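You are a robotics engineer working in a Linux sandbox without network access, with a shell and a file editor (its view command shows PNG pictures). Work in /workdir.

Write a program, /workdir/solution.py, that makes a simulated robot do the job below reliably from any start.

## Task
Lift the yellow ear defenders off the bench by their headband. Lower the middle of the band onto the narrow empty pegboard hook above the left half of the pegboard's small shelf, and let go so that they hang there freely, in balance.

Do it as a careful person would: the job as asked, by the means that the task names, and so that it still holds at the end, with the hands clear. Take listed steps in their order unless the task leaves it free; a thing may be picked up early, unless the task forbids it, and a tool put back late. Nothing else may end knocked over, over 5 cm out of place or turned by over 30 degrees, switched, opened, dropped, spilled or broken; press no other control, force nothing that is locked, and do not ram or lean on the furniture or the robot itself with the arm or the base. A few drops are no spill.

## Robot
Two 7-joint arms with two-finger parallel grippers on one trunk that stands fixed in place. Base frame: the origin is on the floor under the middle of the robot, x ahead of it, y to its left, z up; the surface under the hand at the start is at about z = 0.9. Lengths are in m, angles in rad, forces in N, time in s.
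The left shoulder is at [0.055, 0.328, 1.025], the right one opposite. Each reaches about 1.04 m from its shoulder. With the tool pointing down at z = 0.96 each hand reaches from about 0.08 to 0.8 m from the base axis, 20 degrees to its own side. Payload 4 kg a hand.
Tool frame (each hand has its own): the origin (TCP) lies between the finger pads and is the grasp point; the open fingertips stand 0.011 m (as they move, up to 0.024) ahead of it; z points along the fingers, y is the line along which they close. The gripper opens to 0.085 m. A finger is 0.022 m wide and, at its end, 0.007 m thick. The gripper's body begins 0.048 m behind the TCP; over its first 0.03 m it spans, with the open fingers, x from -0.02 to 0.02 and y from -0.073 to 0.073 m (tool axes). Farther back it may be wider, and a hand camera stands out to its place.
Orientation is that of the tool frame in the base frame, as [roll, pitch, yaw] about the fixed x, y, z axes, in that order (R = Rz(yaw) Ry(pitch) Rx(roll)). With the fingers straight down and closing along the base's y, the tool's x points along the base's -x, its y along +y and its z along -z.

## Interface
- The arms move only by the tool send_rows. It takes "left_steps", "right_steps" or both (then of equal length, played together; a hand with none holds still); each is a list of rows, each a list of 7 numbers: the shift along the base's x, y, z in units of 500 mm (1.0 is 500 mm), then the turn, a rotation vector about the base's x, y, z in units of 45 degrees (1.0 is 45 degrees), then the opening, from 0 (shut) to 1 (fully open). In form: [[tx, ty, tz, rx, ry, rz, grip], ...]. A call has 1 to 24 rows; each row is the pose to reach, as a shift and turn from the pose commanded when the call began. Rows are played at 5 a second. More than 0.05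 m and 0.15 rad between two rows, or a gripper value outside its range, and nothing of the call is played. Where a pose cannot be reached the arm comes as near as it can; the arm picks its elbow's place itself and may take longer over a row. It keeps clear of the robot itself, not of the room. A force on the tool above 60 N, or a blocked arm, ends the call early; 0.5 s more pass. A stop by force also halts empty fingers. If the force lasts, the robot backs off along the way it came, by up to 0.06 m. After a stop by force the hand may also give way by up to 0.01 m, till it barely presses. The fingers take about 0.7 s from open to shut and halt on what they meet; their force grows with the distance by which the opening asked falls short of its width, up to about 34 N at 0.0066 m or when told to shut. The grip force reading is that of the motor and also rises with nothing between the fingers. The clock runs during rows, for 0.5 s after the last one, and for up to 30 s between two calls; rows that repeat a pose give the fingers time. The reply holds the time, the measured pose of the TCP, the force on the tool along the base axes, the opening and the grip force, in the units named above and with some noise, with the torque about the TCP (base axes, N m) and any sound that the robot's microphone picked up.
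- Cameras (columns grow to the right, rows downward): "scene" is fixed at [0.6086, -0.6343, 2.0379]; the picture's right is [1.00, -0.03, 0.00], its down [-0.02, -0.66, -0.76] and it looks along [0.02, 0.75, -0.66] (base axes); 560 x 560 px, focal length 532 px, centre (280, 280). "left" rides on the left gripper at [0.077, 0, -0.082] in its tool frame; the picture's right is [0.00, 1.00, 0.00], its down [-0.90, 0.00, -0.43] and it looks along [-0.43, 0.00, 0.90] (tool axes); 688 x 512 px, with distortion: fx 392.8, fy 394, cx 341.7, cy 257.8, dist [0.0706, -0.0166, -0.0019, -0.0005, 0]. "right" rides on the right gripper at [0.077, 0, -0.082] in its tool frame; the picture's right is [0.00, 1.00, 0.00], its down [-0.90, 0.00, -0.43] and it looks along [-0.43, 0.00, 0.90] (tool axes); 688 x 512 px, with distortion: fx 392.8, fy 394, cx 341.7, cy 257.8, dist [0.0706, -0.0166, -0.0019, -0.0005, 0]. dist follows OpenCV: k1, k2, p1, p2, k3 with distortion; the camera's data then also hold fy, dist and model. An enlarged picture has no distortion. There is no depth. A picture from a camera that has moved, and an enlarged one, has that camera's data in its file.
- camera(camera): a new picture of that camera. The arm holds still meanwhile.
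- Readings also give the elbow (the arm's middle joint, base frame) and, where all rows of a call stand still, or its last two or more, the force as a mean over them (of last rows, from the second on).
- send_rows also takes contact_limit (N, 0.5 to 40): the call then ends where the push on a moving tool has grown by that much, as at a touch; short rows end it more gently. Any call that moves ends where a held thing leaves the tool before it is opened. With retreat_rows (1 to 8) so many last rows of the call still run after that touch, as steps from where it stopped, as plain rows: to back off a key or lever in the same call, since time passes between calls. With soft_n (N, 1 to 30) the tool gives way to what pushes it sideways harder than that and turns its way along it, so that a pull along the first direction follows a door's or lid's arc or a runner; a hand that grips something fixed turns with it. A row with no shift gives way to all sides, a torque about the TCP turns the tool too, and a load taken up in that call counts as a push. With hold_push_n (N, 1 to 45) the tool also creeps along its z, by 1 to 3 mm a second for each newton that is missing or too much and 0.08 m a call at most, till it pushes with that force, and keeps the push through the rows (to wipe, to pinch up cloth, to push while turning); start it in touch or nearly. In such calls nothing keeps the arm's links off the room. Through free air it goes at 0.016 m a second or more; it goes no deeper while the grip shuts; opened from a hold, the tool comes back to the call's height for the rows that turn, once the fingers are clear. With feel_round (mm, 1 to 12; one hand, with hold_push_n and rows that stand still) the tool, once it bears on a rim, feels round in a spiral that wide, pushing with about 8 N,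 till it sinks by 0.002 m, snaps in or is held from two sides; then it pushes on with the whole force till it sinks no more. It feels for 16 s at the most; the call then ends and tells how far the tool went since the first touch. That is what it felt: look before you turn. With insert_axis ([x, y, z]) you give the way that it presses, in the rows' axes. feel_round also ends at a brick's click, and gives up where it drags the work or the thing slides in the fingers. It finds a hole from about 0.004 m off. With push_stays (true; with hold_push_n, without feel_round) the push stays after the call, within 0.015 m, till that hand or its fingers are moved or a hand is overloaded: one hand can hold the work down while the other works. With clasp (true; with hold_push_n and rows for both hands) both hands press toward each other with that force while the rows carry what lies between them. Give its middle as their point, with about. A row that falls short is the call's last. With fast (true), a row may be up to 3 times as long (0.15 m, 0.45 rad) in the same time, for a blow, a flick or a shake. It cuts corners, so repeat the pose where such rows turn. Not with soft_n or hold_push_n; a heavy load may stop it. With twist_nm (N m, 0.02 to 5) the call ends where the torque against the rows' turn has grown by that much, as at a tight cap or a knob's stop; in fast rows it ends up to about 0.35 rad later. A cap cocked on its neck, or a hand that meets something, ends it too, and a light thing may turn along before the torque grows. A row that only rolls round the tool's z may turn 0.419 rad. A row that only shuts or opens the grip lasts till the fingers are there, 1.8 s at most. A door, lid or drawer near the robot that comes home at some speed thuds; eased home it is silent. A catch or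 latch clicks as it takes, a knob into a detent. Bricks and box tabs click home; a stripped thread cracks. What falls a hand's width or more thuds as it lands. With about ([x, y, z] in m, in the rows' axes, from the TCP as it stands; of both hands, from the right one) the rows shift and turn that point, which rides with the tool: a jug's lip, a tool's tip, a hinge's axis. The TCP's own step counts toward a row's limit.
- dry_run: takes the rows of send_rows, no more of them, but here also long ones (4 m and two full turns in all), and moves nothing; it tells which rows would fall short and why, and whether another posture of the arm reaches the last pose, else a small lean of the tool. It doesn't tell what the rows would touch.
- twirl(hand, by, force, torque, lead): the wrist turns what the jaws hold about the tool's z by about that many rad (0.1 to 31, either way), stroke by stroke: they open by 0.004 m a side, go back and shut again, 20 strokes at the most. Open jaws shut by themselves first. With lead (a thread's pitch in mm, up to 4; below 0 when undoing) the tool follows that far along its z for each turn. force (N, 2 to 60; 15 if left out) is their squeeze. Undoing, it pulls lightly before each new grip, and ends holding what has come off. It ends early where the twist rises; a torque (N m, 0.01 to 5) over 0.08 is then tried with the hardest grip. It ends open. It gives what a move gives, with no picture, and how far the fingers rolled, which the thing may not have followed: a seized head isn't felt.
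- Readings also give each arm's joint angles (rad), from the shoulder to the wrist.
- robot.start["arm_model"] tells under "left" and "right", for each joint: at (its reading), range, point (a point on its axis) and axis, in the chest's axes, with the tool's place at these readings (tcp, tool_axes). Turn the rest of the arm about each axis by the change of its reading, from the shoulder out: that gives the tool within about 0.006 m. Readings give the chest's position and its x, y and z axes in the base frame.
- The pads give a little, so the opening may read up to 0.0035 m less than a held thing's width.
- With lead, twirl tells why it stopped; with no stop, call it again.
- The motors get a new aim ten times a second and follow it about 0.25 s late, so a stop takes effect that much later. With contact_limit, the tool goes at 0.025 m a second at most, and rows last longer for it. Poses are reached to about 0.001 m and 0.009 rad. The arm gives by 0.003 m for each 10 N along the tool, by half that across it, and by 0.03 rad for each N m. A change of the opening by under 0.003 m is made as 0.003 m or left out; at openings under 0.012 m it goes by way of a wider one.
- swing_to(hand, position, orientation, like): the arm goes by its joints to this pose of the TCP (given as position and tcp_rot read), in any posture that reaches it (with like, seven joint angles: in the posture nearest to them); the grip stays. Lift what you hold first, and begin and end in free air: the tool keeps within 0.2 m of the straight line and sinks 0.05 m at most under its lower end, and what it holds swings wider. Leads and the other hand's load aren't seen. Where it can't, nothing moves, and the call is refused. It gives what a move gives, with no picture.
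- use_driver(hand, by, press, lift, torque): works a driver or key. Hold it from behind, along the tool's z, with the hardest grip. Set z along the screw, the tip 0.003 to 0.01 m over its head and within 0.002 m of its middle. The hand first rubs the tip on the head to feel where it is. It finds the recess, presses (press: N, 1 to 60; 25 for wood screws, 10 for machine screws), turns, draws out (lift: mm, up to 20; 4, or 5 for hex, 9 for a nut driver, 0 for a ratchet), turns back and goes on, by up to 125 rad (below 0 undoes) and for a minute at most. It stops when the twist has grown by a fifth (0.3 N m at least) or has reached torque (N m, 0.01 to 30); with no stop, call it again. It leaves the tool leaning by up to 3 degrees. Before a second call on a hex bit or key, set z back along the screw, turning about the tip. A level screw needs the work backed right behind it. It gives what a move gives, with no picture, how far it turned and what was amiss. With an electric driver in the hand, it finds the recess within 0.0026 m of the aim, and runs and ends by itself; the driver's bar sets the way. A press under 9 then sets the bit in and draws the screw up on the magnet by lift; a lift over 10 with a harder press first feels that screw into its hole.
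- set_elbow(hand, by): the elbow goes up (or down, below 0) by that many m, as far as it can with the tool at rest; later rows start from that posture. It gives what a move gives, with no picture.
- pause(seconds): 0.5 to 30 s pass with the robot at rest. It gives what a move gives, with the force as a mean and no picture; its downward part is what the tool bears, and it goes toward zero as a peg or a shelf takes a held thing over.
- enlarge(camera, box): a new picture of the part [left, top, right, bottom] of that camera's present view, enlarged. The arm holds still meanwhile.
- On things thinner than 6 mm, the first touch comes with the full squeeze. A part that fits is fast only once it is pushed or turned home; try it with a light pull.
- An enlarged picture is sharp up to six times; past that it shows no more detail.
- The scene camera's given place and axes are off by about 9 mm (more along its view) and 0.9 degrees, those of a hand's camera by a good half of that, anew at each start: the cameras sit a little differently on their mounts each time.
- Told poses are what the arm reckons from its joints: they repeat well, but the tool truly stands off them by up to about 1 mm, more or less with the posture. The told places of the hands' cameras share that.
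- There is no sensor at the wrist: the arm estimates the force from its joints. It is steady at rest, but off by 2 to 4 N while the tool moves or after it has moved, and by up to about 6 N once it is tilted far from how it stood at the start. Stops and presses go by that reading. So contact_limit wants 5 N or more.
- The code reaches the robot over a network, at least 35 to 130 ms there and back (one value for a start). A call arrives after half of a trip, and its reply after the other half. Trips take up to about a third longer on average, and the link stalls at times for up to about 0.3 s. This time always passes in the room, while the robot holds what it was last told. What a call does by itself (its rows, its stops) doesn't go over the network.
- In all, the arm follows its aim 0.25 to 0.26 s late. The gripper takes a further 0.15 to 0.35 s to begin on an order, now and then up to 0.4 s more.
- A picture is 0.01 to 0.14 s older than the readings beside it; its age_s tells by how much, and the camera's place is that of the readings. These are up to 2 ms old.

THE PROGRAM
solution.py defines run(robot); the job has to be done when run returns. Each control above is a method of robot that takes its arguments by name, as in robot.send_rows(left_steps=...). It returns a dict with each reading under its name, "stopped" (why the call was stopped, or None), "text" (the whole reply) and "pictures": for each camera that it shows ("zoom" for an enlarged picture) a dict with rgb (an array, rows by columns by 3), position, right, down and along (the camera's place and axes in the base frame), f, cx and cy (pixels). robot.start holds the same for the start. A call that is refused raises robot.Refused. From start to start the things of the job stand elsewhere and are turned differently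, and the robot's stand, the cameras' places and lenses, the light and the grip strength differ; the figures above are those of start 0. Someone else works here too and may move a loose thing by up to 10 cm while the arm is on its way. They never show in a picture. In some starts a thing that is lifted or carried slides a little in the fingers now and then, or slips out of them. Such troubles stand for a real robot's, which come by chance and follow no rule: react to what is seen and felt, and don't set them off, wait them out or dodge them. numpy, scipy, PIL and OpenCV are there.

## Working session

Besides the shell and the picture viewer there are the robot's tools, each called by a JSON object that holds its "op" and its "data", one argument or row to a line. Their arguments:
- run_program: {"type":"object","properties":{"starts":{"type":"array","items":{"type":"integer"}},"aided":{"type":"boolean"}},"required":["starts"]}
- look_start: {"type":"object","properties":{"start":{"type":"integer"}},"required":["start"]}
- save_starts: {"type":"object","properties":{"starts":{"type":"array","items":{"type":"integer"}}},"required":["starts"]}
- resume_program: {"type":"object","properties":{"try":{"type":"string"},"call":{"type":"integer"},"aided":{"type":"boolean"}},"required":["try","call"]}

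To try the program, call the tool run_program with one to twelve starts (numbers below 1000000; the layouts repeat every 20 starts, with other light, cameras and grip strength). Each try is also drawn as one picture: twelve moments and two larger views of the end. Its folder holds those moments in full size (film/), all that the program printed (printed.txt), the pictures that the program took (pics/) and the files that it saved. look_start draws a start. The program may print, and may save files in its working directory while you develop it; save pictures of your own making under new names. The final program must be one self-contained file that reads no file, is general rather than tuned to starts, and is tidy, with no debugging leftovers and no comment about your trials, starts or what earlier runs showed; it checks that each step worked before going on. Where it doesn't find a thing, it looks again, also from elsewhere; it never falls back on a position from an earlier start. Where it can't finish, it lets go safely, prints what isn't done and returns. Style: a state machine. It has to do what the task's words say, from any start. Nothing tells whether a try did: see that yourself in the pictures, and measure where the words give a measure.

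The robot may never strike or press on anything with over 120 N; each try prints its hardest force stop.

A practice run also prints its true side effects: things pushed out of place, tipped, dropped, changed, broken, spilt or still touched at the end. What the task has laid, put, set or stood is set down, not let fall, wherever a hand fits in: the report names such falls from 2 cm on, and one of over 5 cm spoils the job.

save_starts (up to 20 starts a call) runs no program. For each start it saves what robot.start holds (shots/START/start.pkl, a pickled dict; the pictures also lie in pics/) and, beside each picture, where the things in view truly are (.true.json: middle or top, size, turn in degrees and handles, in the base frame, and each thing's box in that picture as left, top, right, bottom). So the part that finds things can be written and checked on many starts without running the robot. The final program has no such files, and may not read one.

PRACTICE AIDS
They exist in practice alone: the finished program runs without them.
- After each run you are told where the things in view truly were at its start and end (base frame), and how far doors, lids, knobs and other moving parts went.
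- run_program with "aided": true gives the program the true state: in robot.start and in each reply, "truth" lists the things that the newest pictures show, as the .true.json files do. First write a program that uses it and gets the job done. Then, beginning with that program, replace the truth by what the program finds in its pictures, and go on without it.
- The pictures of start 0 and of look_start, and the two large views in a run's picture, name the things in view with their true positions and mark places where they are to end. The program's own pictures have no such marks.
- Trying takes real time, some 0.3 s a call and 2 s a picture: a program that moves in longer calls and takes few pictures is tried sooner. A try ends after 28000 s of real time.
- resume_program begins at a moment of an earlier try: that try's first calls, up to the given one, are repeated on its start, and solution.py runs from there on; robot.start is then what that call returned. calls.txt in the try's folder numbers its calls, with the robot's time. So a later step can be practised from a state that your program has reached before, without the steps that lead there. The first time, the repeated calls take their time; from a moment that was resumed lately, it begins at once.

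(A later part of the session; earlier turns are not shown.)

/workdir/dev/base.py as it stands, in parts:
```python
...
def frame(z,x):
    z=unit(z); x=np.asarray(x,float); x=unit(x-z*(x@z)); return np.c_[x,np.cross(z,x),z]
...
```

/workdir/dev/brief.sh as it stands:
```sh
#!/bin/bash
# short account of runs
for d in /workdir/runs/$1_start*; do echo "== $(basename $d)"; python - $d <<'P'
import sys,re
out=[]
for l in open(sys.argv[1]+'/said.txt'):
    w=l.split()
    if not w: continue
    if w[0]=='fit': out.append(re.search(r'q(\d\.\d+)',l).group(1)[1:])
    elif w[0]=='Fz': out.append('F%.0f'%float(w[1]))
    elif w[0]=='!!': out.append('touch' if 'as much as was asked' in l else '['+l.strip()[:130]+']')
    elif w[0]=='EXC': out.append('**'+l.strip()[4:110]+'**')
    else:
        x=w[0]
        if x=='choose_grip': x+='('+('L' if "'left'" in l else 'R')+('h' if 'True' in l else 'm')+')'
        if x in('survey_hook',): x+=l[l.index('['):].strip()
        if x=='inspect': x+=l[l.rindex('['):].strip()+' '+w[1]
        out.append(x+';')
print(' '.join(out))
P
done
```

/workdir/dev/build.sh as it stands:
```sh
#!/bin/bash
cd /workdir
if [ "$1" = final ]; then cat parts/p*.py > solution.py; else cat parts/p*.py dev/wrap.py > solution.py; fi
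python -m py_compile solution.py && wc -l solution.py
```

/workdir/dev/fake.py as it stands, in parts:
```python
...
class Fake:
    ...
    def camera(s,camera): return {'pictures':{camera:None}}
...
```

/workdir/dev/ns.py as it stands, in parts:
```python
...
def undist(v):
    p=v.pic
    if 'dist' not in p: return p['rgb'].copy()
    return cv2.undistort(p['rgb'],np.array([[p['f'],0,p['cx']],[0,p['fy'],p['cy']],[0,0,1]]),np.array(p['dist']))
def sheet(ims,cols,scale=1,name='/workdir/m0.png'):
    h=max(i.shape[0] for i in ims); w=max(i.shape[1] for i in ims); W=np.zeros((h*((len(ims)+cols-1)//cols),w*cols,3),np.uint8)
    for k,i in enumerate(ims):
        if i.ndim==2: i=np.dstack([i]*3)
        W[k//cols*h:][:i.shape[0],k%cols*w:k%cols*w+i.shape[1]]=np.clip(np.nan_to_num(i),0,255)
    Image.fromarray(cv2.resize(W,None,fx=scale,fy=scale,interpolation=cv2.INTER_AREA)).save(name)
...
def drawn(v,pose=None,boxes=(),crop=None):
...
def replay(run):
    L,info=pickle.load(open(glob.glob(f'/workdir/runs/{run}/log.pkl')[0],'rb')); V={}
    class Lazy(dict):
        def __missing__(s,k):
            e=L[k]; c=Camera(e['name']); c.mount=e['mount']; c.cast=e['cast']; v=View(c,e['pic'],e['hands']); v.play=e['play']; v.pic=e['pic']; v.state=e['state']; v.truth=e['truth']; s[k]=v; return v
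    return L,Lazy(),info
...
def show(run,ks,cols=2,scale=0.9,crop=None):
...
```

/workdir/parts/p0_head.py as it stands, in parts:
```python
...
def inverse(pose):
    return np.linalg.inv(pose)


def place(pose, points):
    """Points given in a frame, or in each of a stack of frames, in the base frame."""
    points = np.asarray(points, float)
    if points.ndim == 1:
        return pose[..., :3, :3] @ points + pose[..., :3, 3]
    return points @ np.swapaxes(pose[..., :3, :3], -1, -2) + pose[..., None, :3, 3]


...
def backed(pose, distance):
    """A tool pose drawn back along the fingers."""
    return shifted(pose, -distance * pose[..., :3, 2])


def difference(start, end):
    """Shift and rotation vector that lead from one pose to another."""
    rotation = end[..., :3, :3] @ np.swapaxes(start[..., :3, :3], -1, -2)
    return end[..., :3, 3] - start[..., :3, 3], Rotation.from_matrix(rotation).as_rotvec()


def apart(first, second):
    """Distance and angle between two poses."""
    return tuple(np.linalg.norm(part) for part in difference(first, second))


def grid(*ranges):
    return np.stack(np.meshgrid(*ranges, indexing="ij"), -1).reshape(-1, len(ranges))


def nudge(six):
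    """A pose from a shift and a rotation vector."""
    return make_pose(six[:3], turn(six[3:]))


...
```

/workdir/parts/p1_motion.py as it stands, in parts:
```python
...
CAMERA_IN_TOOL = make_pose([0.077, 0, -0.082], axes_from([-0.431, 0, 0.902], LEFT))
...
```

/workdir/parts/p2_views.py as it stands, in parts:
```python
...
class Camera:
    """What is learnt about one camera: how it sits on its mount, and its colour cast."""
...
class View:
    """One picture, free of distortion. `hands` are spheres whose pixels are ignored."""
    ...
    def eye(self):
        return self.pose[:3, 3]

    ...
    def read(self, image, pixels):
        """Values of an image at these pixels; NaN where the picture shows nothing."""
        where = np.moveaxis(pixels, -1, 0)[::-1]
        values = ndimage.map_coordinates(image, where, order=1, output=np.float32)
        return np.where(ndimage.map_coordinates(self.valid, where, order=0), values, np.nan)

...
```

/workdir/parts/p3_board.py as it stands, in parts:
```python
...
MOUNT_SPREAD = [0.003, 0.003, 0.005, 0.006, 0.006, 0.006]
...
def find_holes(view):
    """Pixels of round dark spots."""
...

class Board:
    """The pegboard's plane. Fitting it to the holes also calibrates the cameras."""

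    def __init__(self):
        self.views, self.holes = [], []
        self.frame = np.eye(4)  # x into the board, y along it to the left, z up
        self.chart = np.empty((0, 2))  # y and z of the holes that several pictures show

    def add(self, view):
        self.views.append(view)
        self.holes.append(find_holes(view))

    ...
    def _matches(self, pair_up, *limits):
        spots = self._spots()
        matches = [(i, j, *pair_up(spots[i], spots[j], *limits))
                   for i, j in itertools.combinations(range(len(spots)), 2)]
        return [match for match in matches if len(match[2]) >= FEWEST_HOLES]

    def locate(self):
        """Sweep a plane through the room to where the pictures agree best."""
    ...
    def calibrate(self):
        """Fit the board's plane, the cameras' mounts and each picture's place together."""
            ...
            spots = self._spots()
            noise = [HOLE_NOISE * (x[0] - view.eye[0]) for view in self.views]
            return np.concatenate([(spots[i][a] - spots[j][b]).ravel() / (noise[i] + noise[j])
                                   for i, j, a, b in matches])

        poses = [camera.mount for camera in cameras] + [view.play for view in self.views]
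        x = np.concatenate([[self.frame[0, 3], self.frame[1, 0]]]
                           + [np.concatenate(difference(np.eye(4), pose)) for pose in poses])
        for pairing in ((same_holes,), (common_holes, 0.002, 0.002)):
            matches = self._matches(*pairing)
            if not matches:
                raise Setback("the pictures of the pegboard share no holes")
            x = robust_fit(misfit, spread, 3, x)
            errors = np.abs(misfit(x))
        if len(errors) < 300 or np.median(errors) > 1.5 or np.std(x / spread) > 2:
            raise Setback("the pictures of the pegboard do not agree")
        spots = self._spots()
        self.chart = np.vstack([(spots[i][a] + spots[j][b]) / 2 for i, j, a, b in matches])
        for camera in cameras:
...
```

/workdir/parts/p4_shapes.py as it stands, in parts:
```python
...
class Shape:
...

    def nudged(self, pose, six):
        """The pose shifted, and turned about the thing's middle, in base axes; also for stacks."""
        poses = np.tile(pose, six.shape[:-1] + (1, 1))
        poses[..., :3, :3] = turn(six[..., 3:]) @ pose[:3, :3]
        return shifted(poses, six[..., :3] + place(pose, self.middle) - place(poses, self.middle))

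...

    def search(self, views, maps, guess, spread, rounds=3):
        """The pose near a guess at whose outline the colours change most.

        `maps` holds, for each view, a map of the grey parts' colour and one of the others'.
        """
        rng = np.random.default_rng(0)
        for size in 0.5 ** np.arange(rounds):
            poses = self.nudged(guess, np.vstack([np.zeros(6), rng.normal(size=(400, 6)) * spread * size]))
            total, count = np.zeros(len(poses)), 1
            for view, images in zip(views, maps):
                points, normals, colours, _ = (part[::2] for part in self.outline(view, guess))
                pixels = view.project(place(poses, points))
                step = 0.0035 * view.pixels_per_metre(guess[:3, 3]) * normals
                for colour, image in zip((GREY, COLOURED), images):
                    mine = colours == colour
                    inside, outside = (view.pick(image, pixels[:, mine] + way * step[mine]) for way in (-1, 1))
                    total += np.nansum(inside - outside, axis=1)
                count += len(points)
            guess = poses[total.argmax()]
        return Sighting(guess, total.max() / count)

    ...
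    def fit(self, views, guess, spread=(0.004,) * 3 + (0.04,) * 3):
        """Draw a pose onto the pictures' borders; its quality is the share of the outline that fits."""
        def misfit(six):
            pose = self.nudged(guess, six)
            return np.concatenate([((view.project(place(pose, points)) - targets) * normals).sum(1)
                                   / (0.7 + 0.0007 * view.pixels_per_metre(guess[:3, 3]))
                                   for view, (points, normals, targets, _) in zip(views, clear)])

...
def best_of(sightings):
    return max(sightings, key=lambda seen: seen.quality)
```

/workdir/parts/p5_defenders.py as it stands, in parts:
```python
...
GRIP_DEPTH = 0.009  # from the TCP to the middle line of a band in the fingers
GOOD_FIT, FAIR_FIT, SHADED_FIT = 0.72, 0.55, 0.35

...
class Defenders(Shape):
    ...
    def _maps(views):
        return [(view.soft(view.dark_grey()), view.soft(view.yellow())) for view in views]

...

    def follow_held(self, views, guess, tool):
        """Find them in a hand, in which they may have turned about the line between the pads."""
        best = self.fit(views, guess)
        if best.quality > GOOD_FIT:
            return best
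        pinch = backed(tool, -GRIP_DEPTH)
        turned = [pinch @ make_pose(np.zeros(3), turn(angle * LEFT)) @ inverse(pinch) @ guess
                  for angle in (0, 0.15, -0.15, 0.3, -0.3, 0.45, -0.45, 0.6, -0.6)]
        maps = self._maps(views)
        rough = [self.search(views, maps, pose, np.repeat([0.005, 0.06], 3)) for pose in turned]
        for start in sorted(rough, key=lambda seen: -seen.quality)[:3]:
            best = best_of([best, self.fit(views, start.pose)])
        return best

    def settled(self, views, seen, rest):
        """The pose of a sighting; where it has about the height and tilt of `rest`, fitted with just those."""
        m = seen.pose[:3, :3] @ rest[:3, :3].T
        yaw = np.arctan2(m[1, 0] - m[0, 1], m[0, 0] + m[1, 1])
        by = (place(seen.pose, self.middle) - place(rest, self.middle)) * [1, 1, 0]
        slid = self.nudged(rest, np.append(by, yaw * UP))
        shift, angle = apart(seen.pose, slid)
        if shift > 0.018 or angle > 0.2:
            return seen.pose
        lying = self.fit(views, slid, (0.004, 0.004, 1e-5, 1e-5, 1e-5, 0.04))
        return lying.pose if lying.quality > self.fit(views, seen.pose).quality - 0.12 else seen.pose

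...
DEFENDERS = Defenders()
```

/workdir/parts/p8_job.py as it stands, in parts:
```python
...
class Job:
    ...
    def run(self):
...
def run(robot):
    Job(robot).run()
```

```bash
cd /workdir && dev/build.sh; dev/brief.sh 012 | cut -c1-2000
```

```text
1659 solution.py
== 012_start13
survey_board; survey_hook[0.829  0.0649 1.6062]; .86 .88 .90 .85 .86 survey_bench; choose_grip(Lm); .89 .88 .89 reach_for_band; .52 grasp; [!! stopped in row 8 (left hand): the held thing left the tool; the commanded pose is now the measured one []] **Setback('the defenders are not in the hand')** lift; recover; .89 .91 .91 .89 .89 survey_bench; choose_grip(Rm); .84 .81 .84 reach_for_band; .74 grasp; .19 .43 .47 .43 **Setback('the lifted defenders cannot be made out in the hand')** lift; recover; .00 .40 .34 .34 touch **Setback('the defenders did not come down to the bench')** set_down; recover; .49 .30 .96 .28 touch set_down; choose_grip(Lh); .69 .69 .67 .70 reach_for_band; .38 grasp; [!! stopped in row 8 (left hand): the held thing left the tool; the commanded pose is now the measured one []] **Setback('the defenders are not in the hand')** lift; recover; .94 .98 .89 .89 .92 survey_bench; choose_grip(Lh); .80 .78 .80 reach_for_band; .53 grasp; .91 lift; carry; .91 line_up; .92 pass_tip; .85 F-0 F-2 F-1 F-1 F-0 F2 .82 lower; release; .90 inspect[ 0.8  1.4 -0.2] t=333;
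== 012_start14
survey_board; survey_hook[0.8294 0.0644 1.6064]; .92 .94 .89 .91 .91 survey_bench; choose_grip(Lh); .75 .75 .75 reach_for_band; .63 grasp; .90 lift; carry; .83 line_up; .89 pass_tip; .77 F-2 F-2 F-2 F-3 F-4 F-3 F0 .79 lower; release; .86 inspect[-5.1  5.3 -0.4] t=151;
== 012_start17
**Setback('test')** survey_board; **Setback('test')** survey_board; **Setback('the pictures of the pegboard do not agree')** survey_board; survey_board; survey_hook[0.829  0.0635 1.6062]; **Setback('test')** survey_bench; **Setback('test')** survey_bench; .88 .91 .84 .87 .88 survey_bench; choose_grip(Lh); .75 .70 .74 reach_for_band; .69 grasp; .89 lift; carry; .87 line_up; .88 pass_tip; .75 F0 F1 F1 F0 F0 F2 F4 .85 lower; release; .90 inspect[ 0.4  1.3 -0. ] t=195;
== 012_start18
survey_board; survey_hook[0.8294 0.0656 1.6064]; .85 .89 .82 .85 .85 survey_bench; choose_grip(Lh); .80 .77 .79 reach_for_band; **Setback('test')** grasp; recover; .85 .88 .80 .82 .85 survey_bench; choose_grip(Lh); .79 .74 .78 reach_for_band; **Setback('test')** grasp; recover; .83 .90 .80 .81 .83 survey_bench; choose_grip(Lm); .78 .78 .79 reach_for_band; **Setback('test')** grasp; recover; .83 .90 .83 .80 .83 survey_bench; choose_grip(Lm); .79 .77 .78 reach_for_band; **Setback('test')** grasp; recover; .83 .88 .82 .81 .83 survey_bench; choose_grip(Lm); .82 .81 .82 reach_for_band; .79 grasp; .66 .78 .84 .76 lift; .84 set_down; choose_grip(Lh); .64 .64 .62 .64 reach_for_band; .35 grasp; .97 lift; carry; .83 line_up; .87 pass_tip; .72 .71 .71 .72 F-1 F-1 F-1 F-1 F-1 F0 F3 .78 lower; release; .88 inspect[-0.2  0.7 -0.1] t=381;
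== 012_start19
survey_board; survey_hook[0.8272 0.0639 1.6067]; .88 .93 .84 .87 .89 survey_bench; choose_grip(Lh); .17 .76 .69 .75 reach_for_band; choose_grip(Lh); .91 .90 .91 reach_for_band; .64 grasp; .90 lift; carry; .88 line_up; .92 pass_tip; .87 F2 F0 F-0 F-1 F-1 F3 .84 lower; release; .84 inspect[ 3.4 -7.1  0.4] t=158; retake; .79 F3 F2 F1 F1 F1 F4 .82 lower; release; .89 inspect[0.1 0.3 0.4] t=189;
== 012_start4
survey_board; survey_hook[0.8259 0.063  1.6066]; .85 .96 .89 .74 .85 survey_bench; choose_grip(Lh); .68 .68 .67 .68 reach_for_band; .66 grasp; .85 lift; carry; .81 line_up; .87 pass_tip; .68 .68 .68 .68 F-4 F-3 F-4 F-2 F0 .73 lower; release; .87 inspect[-1.8  5.6 -0.8] t=165;
== 012_start7
survey_board; survey_hook[0.8297 0.066  1.6057]; .87 .97 .83 .81 .87 survey_bench; choose_grip(Lh); .79 .74 .79 reach_for_band; .56 grasp; .87 lift; carry; .83 line_up; .85 pass_tip; .69 .69 .70 .70 F-2 F-2 F-2 F-3 F-4 F2 .73 lower; release; .85 inspect[-0.5  0.3  0.1] t=157;
== 012_start9
survey_board; survey_hook[0.8296 0.0642 1.6061]; .90 .91 .91 .90 .90 survey_bench; choose_grip(Lh); .16 .79 .80 .79 reach_for_band; choose_grip(Lh); .76 .77 .76 reach_for_band; .57 grasp; .88 lift; carry; .93 line_up; .91 pass_tip; **Setback('test')** lower; recover; carry; .88 line_up; .90 pass_tip; **Setback('test')** lower; recover; .46 .94 .95 .95 [!! None ['left hand out of reach, approached as far as the arm can: row 6 (row 6: the arm is stretched; short by 0.004 m and 0.035] **Setback('the defenders did not get to their place (None)')** set_down; **Setback('the defenders did not get to their place (None)')** give_up; [!! None ['left hand out of reach, approached as far as the arm can: row 2 (row 2: joint 4, 6 at its end (1 is at the shoulder); sh] **Setback('the defenders did not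 get to their place (None)')** recover; **Setback('the defenders did not get to their place (None)')** give_up; recover; .96 touch set_down; give_up;
```

```bash
cd /workdir && cat > dev/t19.py <<'E'
exec(open('/workdir/dev/ns.py').read())
L,V,info=replay('012_start13')
ks=[k for k,e in enumerate(L) if e['kind']=='view' and e['state'] in('lift','set_down')]
print([(k,L[k]['state']) for k in ks])
show('012_start13',ks[:3]+[k for k,e in enumerate(L) if e['kind']=='view' and e['state']=='grasp'][2:3],2,0.9)
for k in ks[:3]:
    v=V[k]; tool=v.told@inverse(CAMERA_IN_TOOL)
    F=[e for e in L if e['kind']=='fit' and k in e['views']]
    for e in F:
        d=difference(inverse(tool)@F[0]['guess'],inverse(tool)@e['pose']); 
        print(k,round(e['q'],2),np.degrees(d[1]).round(0), (place(inverse(tool)@e['pose']@inverse(F[0]['guess'])@tool,[0,0,.009])*1000).round(0))
    print([t for t in v.truth if 'ear def' in t['name']])
E
python dev/t19.py
```

```text
[(89, 'lift'), (98, 'set_down'), (108, 'set_down'), (172, 'lift')]
89 0.19 [ 4. -3. -7.] [11.  6.  4.]
89 0.43 [ -7. -14.   5.] [-5. -6. 18.]
89 0.47 [-14.  -6.   6.] [1. 4. 1.]
89 0.43 [-12.  -7.   5.] [1. 4. 2.]
[{'name': 'ear defenders', 'centre': [0.586, -0.085, 1.018], 'size': [0.126, 0.191, 0.082], 'yaw': 87.0, 'tilt': 20, 'foot_top_z': [0.946, 1.091], 'handles': [[0.494, -0.08, 1.027]]}]
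98 0 [0. 0. 0.] [-0.  0.  9.]
98 0.4 [ -8. -22.  12.] [-9. -3. -1.]
98 0.34 [ -6. -17.   5.] [-3. -4. 10.]
98 0.34 [ -0. -13.   2.] [-2. -7. 24.]
[{'name': 'ear defenders', 'centre': [0.441, -0.044, 1.018], 'size': [0.126, 0.191, 0.082], 'yaw': 180.0, 'tilt': 20, 'foot_top_z': [0.947, 1.09], 'handles': [[0.44, -0.137, 1.026]]}]
108 0.49 [-13.  -1.   0.] [ 0. -1.  2.]
108 0.3 [ -1. -18.   3.] [-10.  -5.  25.]
108 0.96 [-4. -0.  0.] [-1.  2. 22.]
108 0.28 [ -4. -18.   0.] [-2. -4. 14.]
[{'name': 'ear defenders', 'centre': [0.441, -0.045, 1.043], 'size': [0.126, 0.191, 0.082], 'yaw': 180.0, 'tilt': 4, 'foot_top_z': [0.996, 1.09], 'handles': [[0.441, -0.136, 1.025]]}]
```

View /workdir/m0.png

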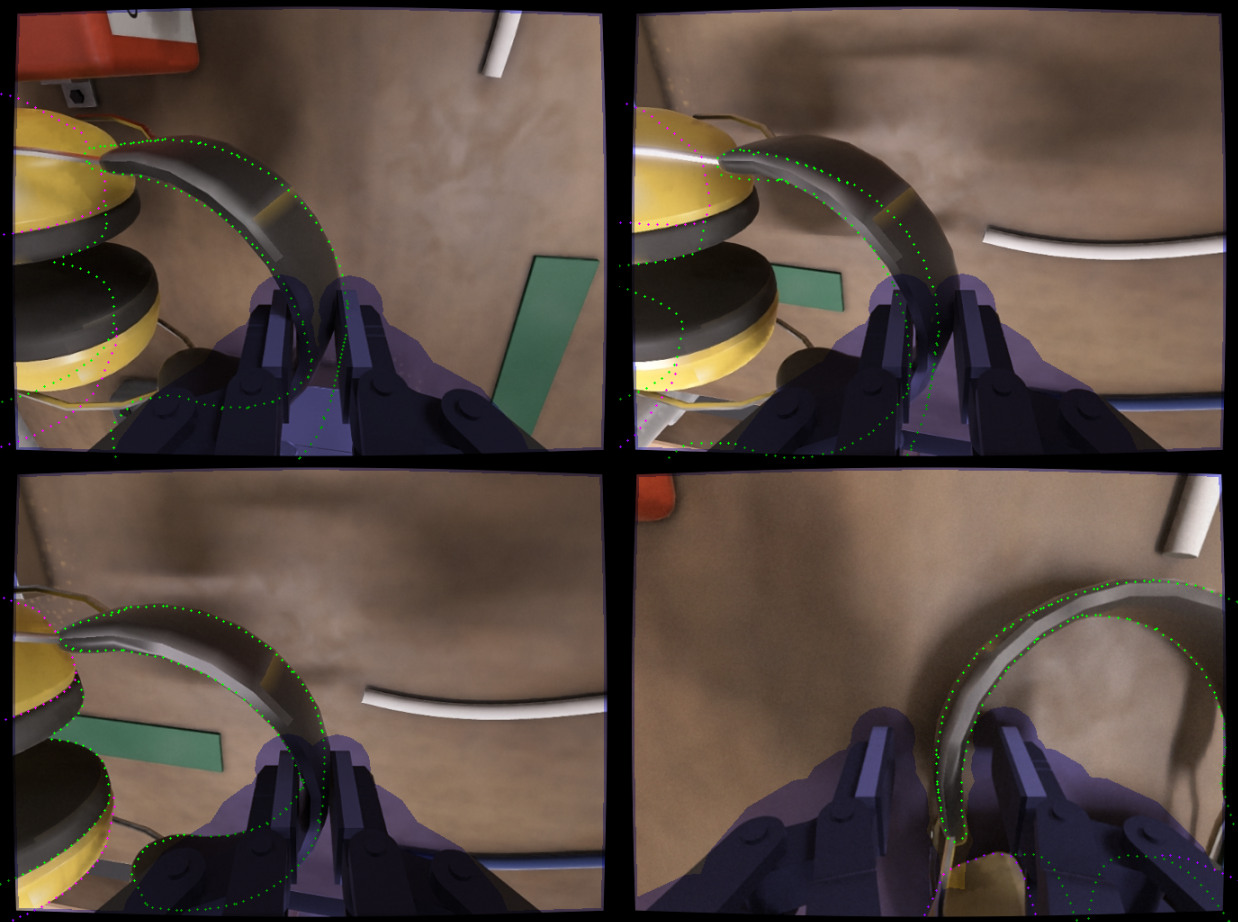

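```bash
cd /workdir && nproc && cat > dev/t20.py <<'E'
exec(open('/workdir/dev/ns.py').read())
import sys
from multiprocessing import Pool
cv2.setNumThreads(1)
def wide(self, views, guess, tool, XS=(0,.25,-.25,.5,-.5), YS=(0,.25,-.25,.5,-.5), ZS=(0,.012), top=5, spread=(.005,.09)):
    best = self.fit(views, guess)
    if best.quality > GOOD_FIT: return best
    pinch = backed(tool, -GRIP_DEPTH); maps = self._maps(views)
    rough=[self.search(views,maps,pinch@nudge(six)@inverse(pinch)@guess,np.repeat(spread,3)) for six in grid([0],[0],ZS,XS,YS,[0])]
    for start in sorted(rough,key=lambda s:-s.quality)[:top]:
        best=best_of([best,self.fit(views,start.pose)])
    return best
METH={'old':lambda v,g,t:DEFENDERS.follow_held(v,g,t),'wide':lambda v,g,t:wide(DEFENDERS,v,g,t),
 'mid':lambda v,g,t:wide(DEFENDERS,v,g,t,XS=(0,.4,-.4),YS=(0,.25,-.25,.5,-.5),ZS=(.006,),spread=(.007,.12))}
def job(run):
    L,V,info=replay(run); out=[]; rng=np.random.default_rng(int(run.split('start')[1]))
    for k,e in enumerate(L):
        if e['kind']=='view' and e['state'] in('lift','set_down'):
            F=[x for x in L if x['kind']=='fit' and k in x['views']]; v=V[k]; tool=v.told@inverse(CAMERA_IN_TOOL)
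            if F[0]['q']<GOOD_FIT:
                r={}
                for m,f in METH.items():
                    t=time.process_time(); s=f([v],F[0]['guess'],tool); d=difference(inverse(tool)@F[0]['guess'],inverse(tool)@s.pose)
                    r[m]=(round(s.quality,2),np.degrees(d[1]).round().tolist(),round(time.process_time()-t,1))
                out.append(('real',run,k,r))
            elif rng.random()<.6:
                true=F[0]['pose']; pinch=backed(tool,-GRIP_DEPTH)
                six=np.array([rng.normal()*.004,0,rng.uniform(0,.014),rng.uniform(-.5,.5)*(rng.random()<.5),rng.uniform(-.6,.6),rng.normal()*.05])
                g=pinch@inverse(nudge(six))@inverse(pinch)@true; r={}
                for m,f in METH.items():
                    s=f([v],g,tool); a=apart(s.pose,true); r[m]=(round(s.quality,2),a[0]<.006 and a[1]<.1)
                out.append(('syn',run,k,r))
    return out
runs=[os.path.basename(r) for r in sorted(glob.glob('/workdir/runs/01[012]_start*'))]
with Pool(os.cpu_count()) as p: R=sum(p.map(job,runs,1),[])
for r in R:
    if r[0]=='real': print(r)
for m in METH: print(m,np.mean([r[3][m][1] for r in R if r[0]=='syn']),'wrong q',sorted(r[3][m][0] for r in R if r[0]=='syn' and not r[3][m][1]))
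print(sum(r[0]=='syn' for r in R))
E
OMP_NUM_THREADS=1 OPENBLAS_NUM_THREADS=1 python dev/t20.py
```

```text
2
('real', '010_start22', 55, {'old': (np.float64(0.4), [-9.0, 8.0, 4.0], 1.0), 'wide': (np.float64(0.47), [7.0, 25.0, -5.0], 2.0), 'mid': (np.float64(0.43), [-7.0, 11.0, 0.0], 0.9)})
('real', '010_start22', 61, {'old': (np.float64(0.44), [1.0, 15.0, -5.0], 0.6), 'wide': (np.float64(0.5), [-9.0, -0.0, -5.0], 2.4), 'mid': (np.float64(0.47), [-34.0, -25.0, 0.0], 1.7)})
('real', '010_start22', 71, {'old': (np.float64(0.41), [2.0, 5.0, -7.0], 1.1), 'wide': (np.float64(0.43), [-10.0, -16.0, -4.0], 2.6), 'mid': (np.float64(0.5), [-10.0, -16.0, -3.0], 1.8)})
('real', '010_start35', 57, {'old': (np.float64(0.71), [4.0, -0.0, 2.0], 1.4), 'wide': (np.float64(0.83), [-8.0, 6.0, 0.0], 3.2), 'mid': (np.float64(0.75), [-7.0, 6.0, 1.0], 2.1)})
('real', '011_start26', 122, {'old': (np.float64(0.66), [-2.0, 27.0, -1.0], 1.5), 'wide': (np.float64(0.61), [-4.0, 26.0, -2.0], 3.5), 'mid': (np.float64(0.68), [-5.0, 28.0, -1.0], 2.1)})
('real', '012_start13', 89, {'old': (np.float64(0.49), [-15.0, -8.0, 5.0], 0.9), 'wide': (np.float64(0.96), [-21.0, 1.0, -0.0], 2.3), 'mid': (np.float64(0.96), [-21.0, 1.0, -0.0], 1.4)})
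('real', '012_start13', 98, {'old': (np.float64(0.35), [-10.0, -19.0, 8.0], 0.8), 'wide': (np.float64(0.94), [-20.0, 1.0, 0.0], 2.4), 'mid': (np.float64(0.93), [-20.0, 1.0, 0.0], 1.2)})
('real', '012_start13', 108, {'old': (np.float64(0.96), [-4.0, -0.0, 0.0], 0.9), 'wide': (np.float64(0.93), [-4.0, -1.0, -0.0], 2.2), 'mid': (np.float64(0.57), [20.0, -9.0, -8.0], 1.4)})
('real', '012_start18', 174, {'old': (np.float64(0.78), [-2.0, -2.0, -4.0], 0.9), 'wide': (np.float64(0.83), [-1.0, -1.0, -3.0], 2.0), 'mid': (np.float64(0.79), [-1.0, -1.0, -3.0], 1.3)})
('real', '012_start9', 103, {'old': (np.float64(0.96), [3.0, 33.0, 1.0], 0.8), 'wide': (np.float64(0.69), [-52.0, -8.0, -14.0], 2.1), 'mid': (np.float64(0.96), [3.0, 33.0, 1.0], 1.3)})
old 0.65 wrong q [np.float64(0.36), np.float64(0.54), np.float64(0.62), np.float64(0.78), np.float64(0.9), np.float64(0.91), np.float64(0.96)]
wide 0.7 wrong q [np.float64(0.43), np.float64(0.7), np.float64(0.75), np.float64(0.76), np.float64(0.9), np.float64(0.91)]
mid 0.7 wrong q [np.float64(0.53), np.float64(0.69), np.float64(0.75), np.float64(0.77), np.float64(0.9), np.float64(0.91)]
20
```

```bash
cd /workdir && cat > dev/t19.py <<'E'
exec(open('/workdir/dev/ns.py').read())
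ims=[]
for run,ks in (('010_start22',[55,61]),('011_start26',[122]),('012_start9',[103])):
    L,V,info=replay(run)
    for k in ks:
        F=[e for e in L if e['kind']=='fit' and k in e['views']]
        ims.append(drawn(V[k],max(F,key=lambda e:e['q'])['pose']))
sheet(ims,2,.8)
E
python dev/t19.py
```

```text
(no output)
```

View /workdir/m0.png

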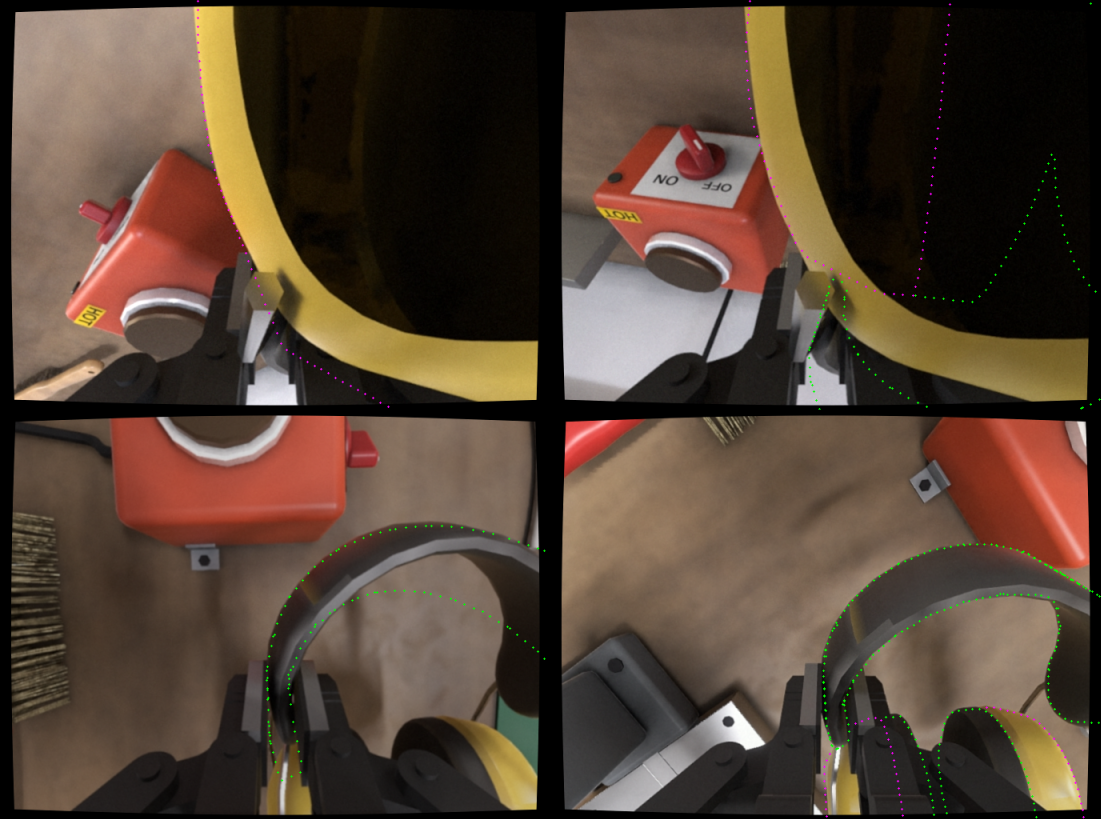

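```bash
cd /workdir && python - <<'E'
def sub(path, old, new):
    s=open(path).read(); assert s.count(old)==1,(path,old,s.count(old)); open(path,'w').write(s.replace(old,new))
P='parts/p4_shapes.py'
sub(P,'''    def nudged(self, pose, six):
        """The pose shifted, and turned about the thing's middle, in base axes; also for stacks."""
''','''    def nudged(self, pose, six, pivot=None):
        """The pose shifted, and turned about a point of the thing, in base axes; also for stacks."""
        pivot = self.middle if pivot is None else pivot
''')
sub(P,'place(pose, self.middle) - place(poses, self.middle))','place(pose, pivot) - place(poses, pivot))')
sub(P,'def search(self, views, maps, guess, spread, rounds=3):','def search(self, views, maps, guess, spread, rounds=3, pivot=None):')
sub(P,'''            poses = self.nudged(guess, np.vstack([np.zeros(6), rng.normal(size=(400, 6)) * spread * size]))
''','''            sixes = np.vstack([np.zeros(6), rng.normal(size=(400, 6)) * spread * size])
            poses = self.nudged(guess, sixes, pivot)
''')
E
cat > dev/t20.py <<'E'
exec(open('/workdir/dev/ns.py').read())
import sys
from multiprocessing import Pool
cv2.setNumThreads(1)
def wide(self, views, guess, tool, XS=(0,.35,-.35), YS=(0,.25,-.25,.5,-.5,.75,-.75), ZS=(.005,), top=5, spread=(.004,.1),rounds=4,refit=1):
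    best = self.fit(views, guess)
    if best.quality > GOOD_FIT: return best
    pinch = backed(tool, -GRIP_DEPTH); maps = self._maps(views); pivot=place(inverse(guess),pinch[:3,3])
    rough=[self.search(views,maps,pinch@nudge(six)@inverse(pinch)@guess,np.repeat(spread,3),rounds,pivot) for six in grid([0],[0],ZS,XS,YS,[0])]
    for start in sorted(rough,key=lambda s:-s.quality)[:top]:
        s=self.fit(views,start.pose)
        if refit: s=best_of([s,self.fit(views,s.pose)])
        best=best_of([best,s])
        if best.quality>.85: break
    return best
METH={'old':lambda v,g,t:DEFENDERS.follow_held(v,g,t),'piv':lambda v,g,t:wide(DEFENDERS,v,g,t),
 'piv8':lambda v,g,t:wide(DEFENDERS,v,g,t,top=10,refit=0),'pivZ':lambda v,g,t:wide(DEFENDERS,v,g,t,ZS=(0,.012),top=6,rounds=3,spread=(.003,.1))}
def job(run):
    L,V,info=replay(run); out=[]; rng=np.random.default_rng(int(run.split('start')[1]))
    if run=='010_start22': return out
    for k,e in enumerate(L):
        if e['kind']=='view' and (e['state'] in('lift','set_down') or e['state']=='line_up' and e['name']=='left'):
            F=[x for x in L if x['kind']=='fit' and k in x['views']]; v=V[k]; tool=v.told@inverse(CAMERA_IN_TOOL); vs=[V[j] for j in F[0]['views']]
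            if F[0]['q']<GOOD_FIT:
                r={}
                for m,f in METH.items():
                    t=time.process_time(); s=f(vs,F[0]['guess'],tool); d=difference(inverse(tool)@F[0]['guess'],inverse(tool)@s.pose)
                    r[m]=(round(float(s.quality),2),np.degrees(d[1]).round().astype(int).tolist(),round(time.process_time()-t,1))
                out.append(('real',run,k,r))
            else:
                true=F[0]['pose']; pinch=backed(tool,-GRIP_DEPTH)
                six=np.array([rng.normal()*.004,0,rng.uniform(0,.014),rng.uniform(-.5,.5)*(rng.random()<.5),rng.uniform(-.7,.7),rng.normal()*.05])
                g=pinch@inverse(nudge(six))@inverse(pinch)@true; r={}
                for m,f in METH.items():
                    s=f(vs,g,tool); a=apart(s.pose,true); r[m]=(round(float(s.quality),2),a[0]<.008 and a[1]<.15,round(a[0]*1000),round(np.degrees(a[1])))
                out.append(('syn%d'%len(vs),run,k,r))
    return out
runs=[os.path.basename(r) for r in sorted(glob.glob('/workdir/runs/01[012]_start*'))]
with Pool(os.cpu_count()) as p: R=sum(p.map(job,runs,1),[])
for r in R:
    if r[0]=='real': print(r)
for kind in('syn1','syn2'):
  print(kind,sum(r[0]==kind for r in R))
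  for m in METH: print(m,np.mean([r[3][m][1] for r in R if r[0]==kind]).round(2),'wrong q',sorted((r[3][m][0],)+r[3][m][2:] for r in R if r[0]==kind and not r[3][m][1]))
E
OMP_NUM_THREADS=1 OPENBLAS_NUM_THREADS=1 python dev/t20.py
```

```text
('real', '010_start35', 57, {'old': (0.71, [4, 0, 2], 1.1), 'piv': (0.8, [-9, 7, 0], 2.8), 'piv8': (0.8, [-9, 7, 0], 2.9), 'pivZ': (0.82, [-8, 7, 0], 3.6)})
('real', '011_start26', 122, {'old': (0.66, [-2, 27, -1], 1.0), 'piv': (0.94, [6, 26, -1], 1.7), 'piv8': (0.7, [3, 26, -2], 2.8), 'pivZ': (0.89, [5, 26, -1], 2.4)})
('real', '011_start26', 135, {'old': (0.94, [-2, 14, 1], 2.4), 'piv': (0.92, [-2, 14, 1], 2.8), 'piv8': (0.92, [-2, 14, 1], 2.3), 'pivZ': (0.93, [-2, 14, 1], 3.4)})
('real', '012_start13', 89, {'old': (0.49, [-15, -8, 5], 1.4), 'piv': (0.95, [-21, 1, 0], 1.9), 'piv8': (0.95, [-21, 1, 0], 1.6), 'pivZ': (0.95, [-21, 1, 0], 2.5)})
('real', '012_start13', 98, {'old': (0.35, [-10, -19, 8], 1.2), 'piv': (0.94, [-20, 1, 0], 1.8), 'piv8': (0.94, [-20, 1, 0], 1.7), 'pivZ': (0.94, [-20, 1, 0], 2.6)})
('real', '012_start13', 108, {'old': (0.96, [-4, 0, 0], 1.9), 'piv': (0.96, [-4, 0, 0], 3.8), 'piv8': (0.96, [-4, 0, 0], 3.6), 'pivZ': (0.96, [-4, 0, 0], 2.1)})
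('real', '012_start18', 174, {'old': (0.78, [-2, -2, -4], 1.1), 'piv': (0.84, [-3, -1, -4], 3.2), 'piv8': (0.82, [-1, -1, -3], 3.4), 'pivZ': (0.84, [-3, -1, -4], 3.2)})
('real', '012_start9', 103, {'old': (0.96, [3, 33, 1], 1.0), 'piv': (0.94, [3, 33, 1], 1.8), 'piv8': (0.93, [3, 33, 1], 1.4), 'pivZ': (0.69, [-52, -14, -17], 3.6)})
syn1 37
old 0.68 wrong q [(0.0, 27, 39), (0.3, 16, 26), (0.58, 19, 22), (0.59, 13, 18), (0.59, 14, 18), (0.6, 19, 23), (0.64, 32, 50), (0.66, 3, 18), (0.66, 16, 11), (0.68, 5, 25), (0.69, 1, 22), (0.93, 22, 17)]
piv 0.86 wrong q [(0.48, 14, 13), (0.66, 12, 20), (0.71, 11, 18), (0.72, 4, 13), (0.93, 22, 17)]
piv8 0.95 wrong q [(0.39, 13, 13), (0.93, 22, 17)]
pivZ 0.92 wrong q [(0.64, 13, 21), (0.85, 13, 11), (0.93, 22, 17)]
syn2 22
old 0.95 wrong q [(0.21, 47, 21)]
piv 1.0 wrong q []
piv8 1.0 wrong q []
pivZ 1.0 wrong q []
```

```bash
cd /workdir && python - <<'E'
def sub(path, old, new):
    s=open(path).read(); assert s.count(old)==1,(path,old,s.count(old)); open(path,'w').write(s.replace(old,new))
P='parts/p5_defenders.py'
s=open(P).read()
a=s.index('    def follow_held(self'); b=s.index('    def settled(self')
s=s[:a]+'''    def follow_held(self, views, guess, tool):
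        """Find them in a hand, in which they may have slid, and turned about the pinch."""
        best = self.fit(views, guess)
        if best.quality > GOOD_FIT:
            return best
        pinch = backed(tool, -GRIP_DEPTH)
        pivot, maps = place(inverse(guess), pinch[:3, 3]), self._maps(views)
        slips = grid([0], [0], [0.005], [0, 0.35, -0.35], np.linspace(-0.75, 0.75, 7), [0])
        rough = [self.search(views, maps, pinch @ nudge(slip) @ inverse(pinch) @ guess,
                             np.repeat([0.004, 0.1], 3), 4, pivot) for slip in slips]
        for start in sorted(rough, key=lambda seen: -seen.quality)[:10]:
            if best.quality < FINE_FIT:
                best = best_of([best, self.fit(views, start.pose)])
        return best_of([best, self.fit(views, best.pose)])

'''+s[b:]
open(P,'w').write(s)
sub(P,'GOOD_FIT, FAIR_FIT, SHADED_FIT = 0.72, 0.55, 0.35','FINE_FIT, GOOD_FIT, FAIR_FIT, SHADED_FIT = 0.85, 0.72, 0.55, 0.35')
E
cat > dev/t19.py <<'E'
exec(open('/workdir/dev/ns.py').read())
L,V,info=replay('012_start17')
ks=[k for k,e in enumerate(L) if e['kind']=='view' and e['state']=='survey_board']; print(ks,[L[k]['name'] for k in ks])
def cal(ks):
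    cams={h:Camera(h) for h in('left','right')}; B=Board()
    for k in ks: B.add(View(cams[L[k]['name']],L[k]['pic'],L[k]['hands']))
    print([len(h) for h in B.holes],[v.eye.round(2) for v in B.views])
    global robust_fit
    rf=robust_fit
    def r2(misfit,spread,rounds,start=None):
        x=rf(misfit,spread,rounds,start); e=np.abs(misfit(x)); print('  n',len(e),'med',np.median(e).round(2),'std',np.std(x/spread).round(2),x[:2]); return x
    robust_fit=r2
    m0=B._matches
    def m2(p,*l):
        r=m0(p,*l)
        if l!=(0.012,0.003): print('  ',B.frame[0,3].round(3),[(i,j,len(a)) for i,j,a,b in r])
        return r
    B._matches=m2
    try: B.locate()
    except Setback as e: print(e)
    robust_fit=rf
    return B
n=len(ks)//2
B=cal(ks[:n]); cal(ks[n:])
ims=[]
for k,h in zip(ks,B.holes):
    im=undist(V[k]).copy()
    for u in h: cv2.circle(im,tuple(np.int32(u.round())),4,(255,0,0),1)
    ims.append(im)
sheet(ims,3,.6)
E
python dev/t19.py
```

```text
[2, 9, 11, 14, 20, 22, 24, 26, 28, 30] ['left', 'left', 'left', 'right', 'right', 'left', 'left', 'left', 'right', 'right']
[266, 294, 243, 302, 242] [array([0.35, 0.23, 1.56]), array([0.26, 0.12, 1.52]), array([0.29, 0.25, 1.63]), array([ 0.35, -0.37,  1.56]), array([ 0.29, -0.2 ,  1.63])]
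   0.884 [(0, 1, 179), (0, 2, 165), (0, 3, 77), (0, 4, 63), (1, 2, 172), (1, 3, 88), (1, 4, 70), (2, 3, 57), (2, 4, 137), (3, 4, 178)]
  n 2372 med 1.41 std 3.88 [0.8749 0.0425]
   0.875 [(0, 1, 175), (0, 2, 166), (0, 3, 64), (0, 4, 58), (1, 2, 148), (1, 3, 57), (1, 4, 56), (2, 3, 62), (2, 4, 54), (3, 4, 84)]
  n 1848 med 0.89 std 4.03 [0.8734 0.0412]
the pictures of the pegboard do not agree
[342, 291, 240, 373, 243] [array([0.26, 0.3 , 1.45]), array([0.26, 0.12, 1.52]), array([0.29, 0.25, 1.63]), array([ 0.26, -0.3 ,  1.45]), array([ 0.29, -0.2 ,  1.63])]
   0.878 [(0, 1, 223), (0, 2, 169), (0, 3, 31), (0, 4, 64), (1, 2, 172), (1, 3, 38), (1, 4, 69), (2, 3, 51), (2, 4, 139), (3, 4, 168)]
  n 2248 med 1.26 std 3.62 [0.8651 0.0155]
   0.865 [(0, 1, 197), (0, 2, 149), (0, 3, 96), (0, 4, 82), (1, 2, 159), (1, 3, 72), (1, 4, 81), (2, 3, 93), (2, 4, 89), (3, 4, 167)]
  n 2370 med 0.16 std 0.8 [ 0.8789 -0.0014]
```

View /workdir/m0.png

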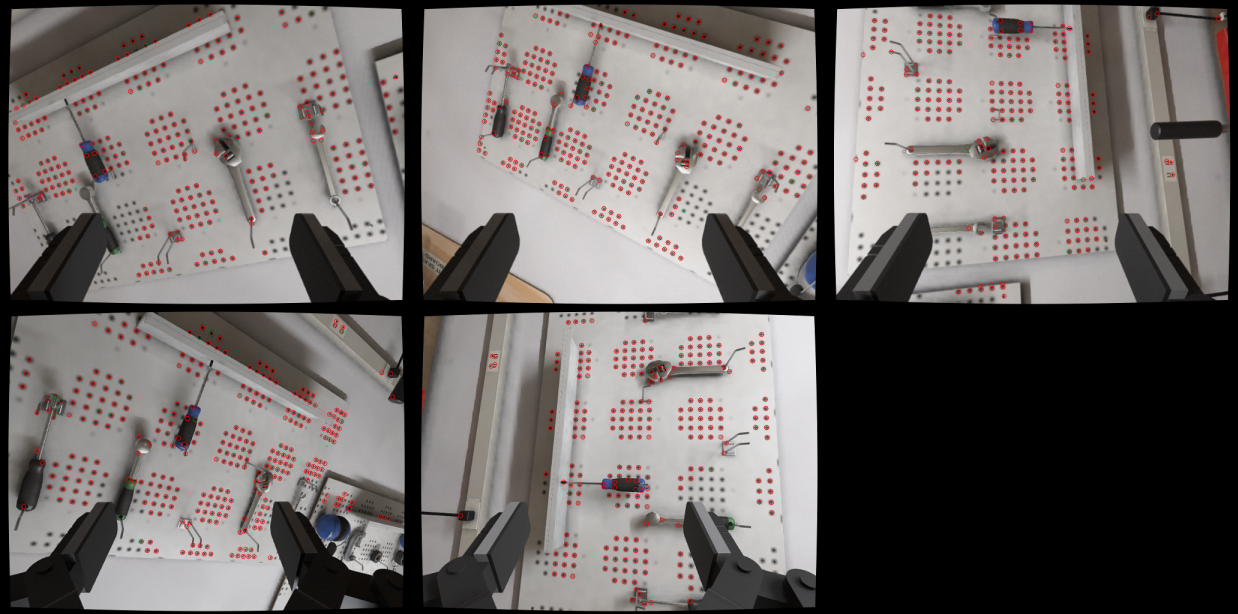

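```bash
cd /workdir && cp parts/p3_board.py dev/p3_old.py && python - <<'E'
def sub(path, old, new):
    s=open(path).read(); assert s.count(old)==1,(path,old,s.count(old)); open(path,'w').write(s.replace(old,new))
P='parts/p3_board.py'
sub(P,'''class Board:
''','''def strongest_links(matches):
    """Of the matches between pictures, just enough to link them: those with the most holes."""
    groups, links = {}, []
    for match in sorted(matches, key=lambda match: -len(match[2])):
        first, second = (groups.setdefault(index, {index}) for index in match[:2])
        if first is not second:
            first |= second
            groups.update(dict.fromkeys(second, first))
            links.append(match)
    return links


class Board:
''')
sub(P,'''        for pairing in ((same_holes,), (common_holes, 0.002, 0.002)):
            matches = self._matches(*pairing)
''','''        for rough in (True, False):
            matches = strongest_links(self._matches(same_holes)) if rough else self._matches(common_holes, 0.002, 0.002)
''')
E
cat > dev/t21.py <<'E'
exec(open('/workdir/dev/ns.py').read())
from multiprocessing import Pool
cv2.setNumThreads(1)
New=Board; exec(open('/workdir/dev/p3_old.py').read()); Old=Board
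import copy
def job(run):
    L,V,info=replay(run); rng=np.random.default_rng(int(run.split('start')[1])); out=[]
    far=[k for k,e in enumerate(L) if e['kind']=='view' and e['state']=='survey_board']
    near=[k for k,e in enumerate(L) if e['kind']=='view' and e['state']=='survey_hook'][-3:]
    if len(far)%5: return []
    for g in range(0,len(far),5):
        views=[View(Camera(L[k]['name']),L[k]['pic'],L[k]['hands']) for k in far[g:g+5]+near]; holes=[find_holes(v) for v in views]; told=[v.told for v in views]
        for trial in range(3):
            extra={h:nudge(rng.normal(size=6)*np.array(MOUNT_SPREAD)*(trial>0)) for h in('left','right')}; r=[]
            for C in (Old,New):
                cams={h:Camera(h) for h in('left','right')}; B=C()
                for v,t in zip(views,told): v.camera=cams[v.camera.name]; v.play=np.eye(4); v.told=t@extra[v.camera.name]
                B.views=views[:5]; B.holes=holes[:5]
                try:
                    B.locate(); d0=B.frame[0,3]; B.views=list(views); B.holes=list(holes); B.calibrate(); r.append((round(d0,4),round(B.frame[0,3],4)))
                except Setback as e: r.append(None)
            out.append((run,g,trial,r))
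    return out
runs=[os.path.basename(r) for r in sorted(glob.glob('/workdir/runs/01[012]_start*'))]
with Pool(2) as p: R=sum(p.map(job,runs,1),[])
for i,n in enumerate(('old','new')):
    ok=np.array([r[3][i] for r in R if r[3][i]]); print(n,len(ok),len(R),ok.mean(0),ok.std(0),ok.min(0),ok.max(0),[r[:3] for r in R if not r[3][i]])
E
OMP_NUM_THREADS=1 OPENBLAS_NUM_THREADS=1 python dev/t21.py
```

```text
old 73 75 [0.8783 0.8783] [0.0034 0.0013] [0.8675 0.8758] [0.8858 0.8803] [('012_start17', 0, 0), ('012_start17', 0, 2)]
new 73 75 [0.8784 0.8783] [0.0032 0.0013] [0.8717 0.8758] [0.8858 0.8803] [('012_start17', 0, 2), ('012_start17', 5, 1)]
```

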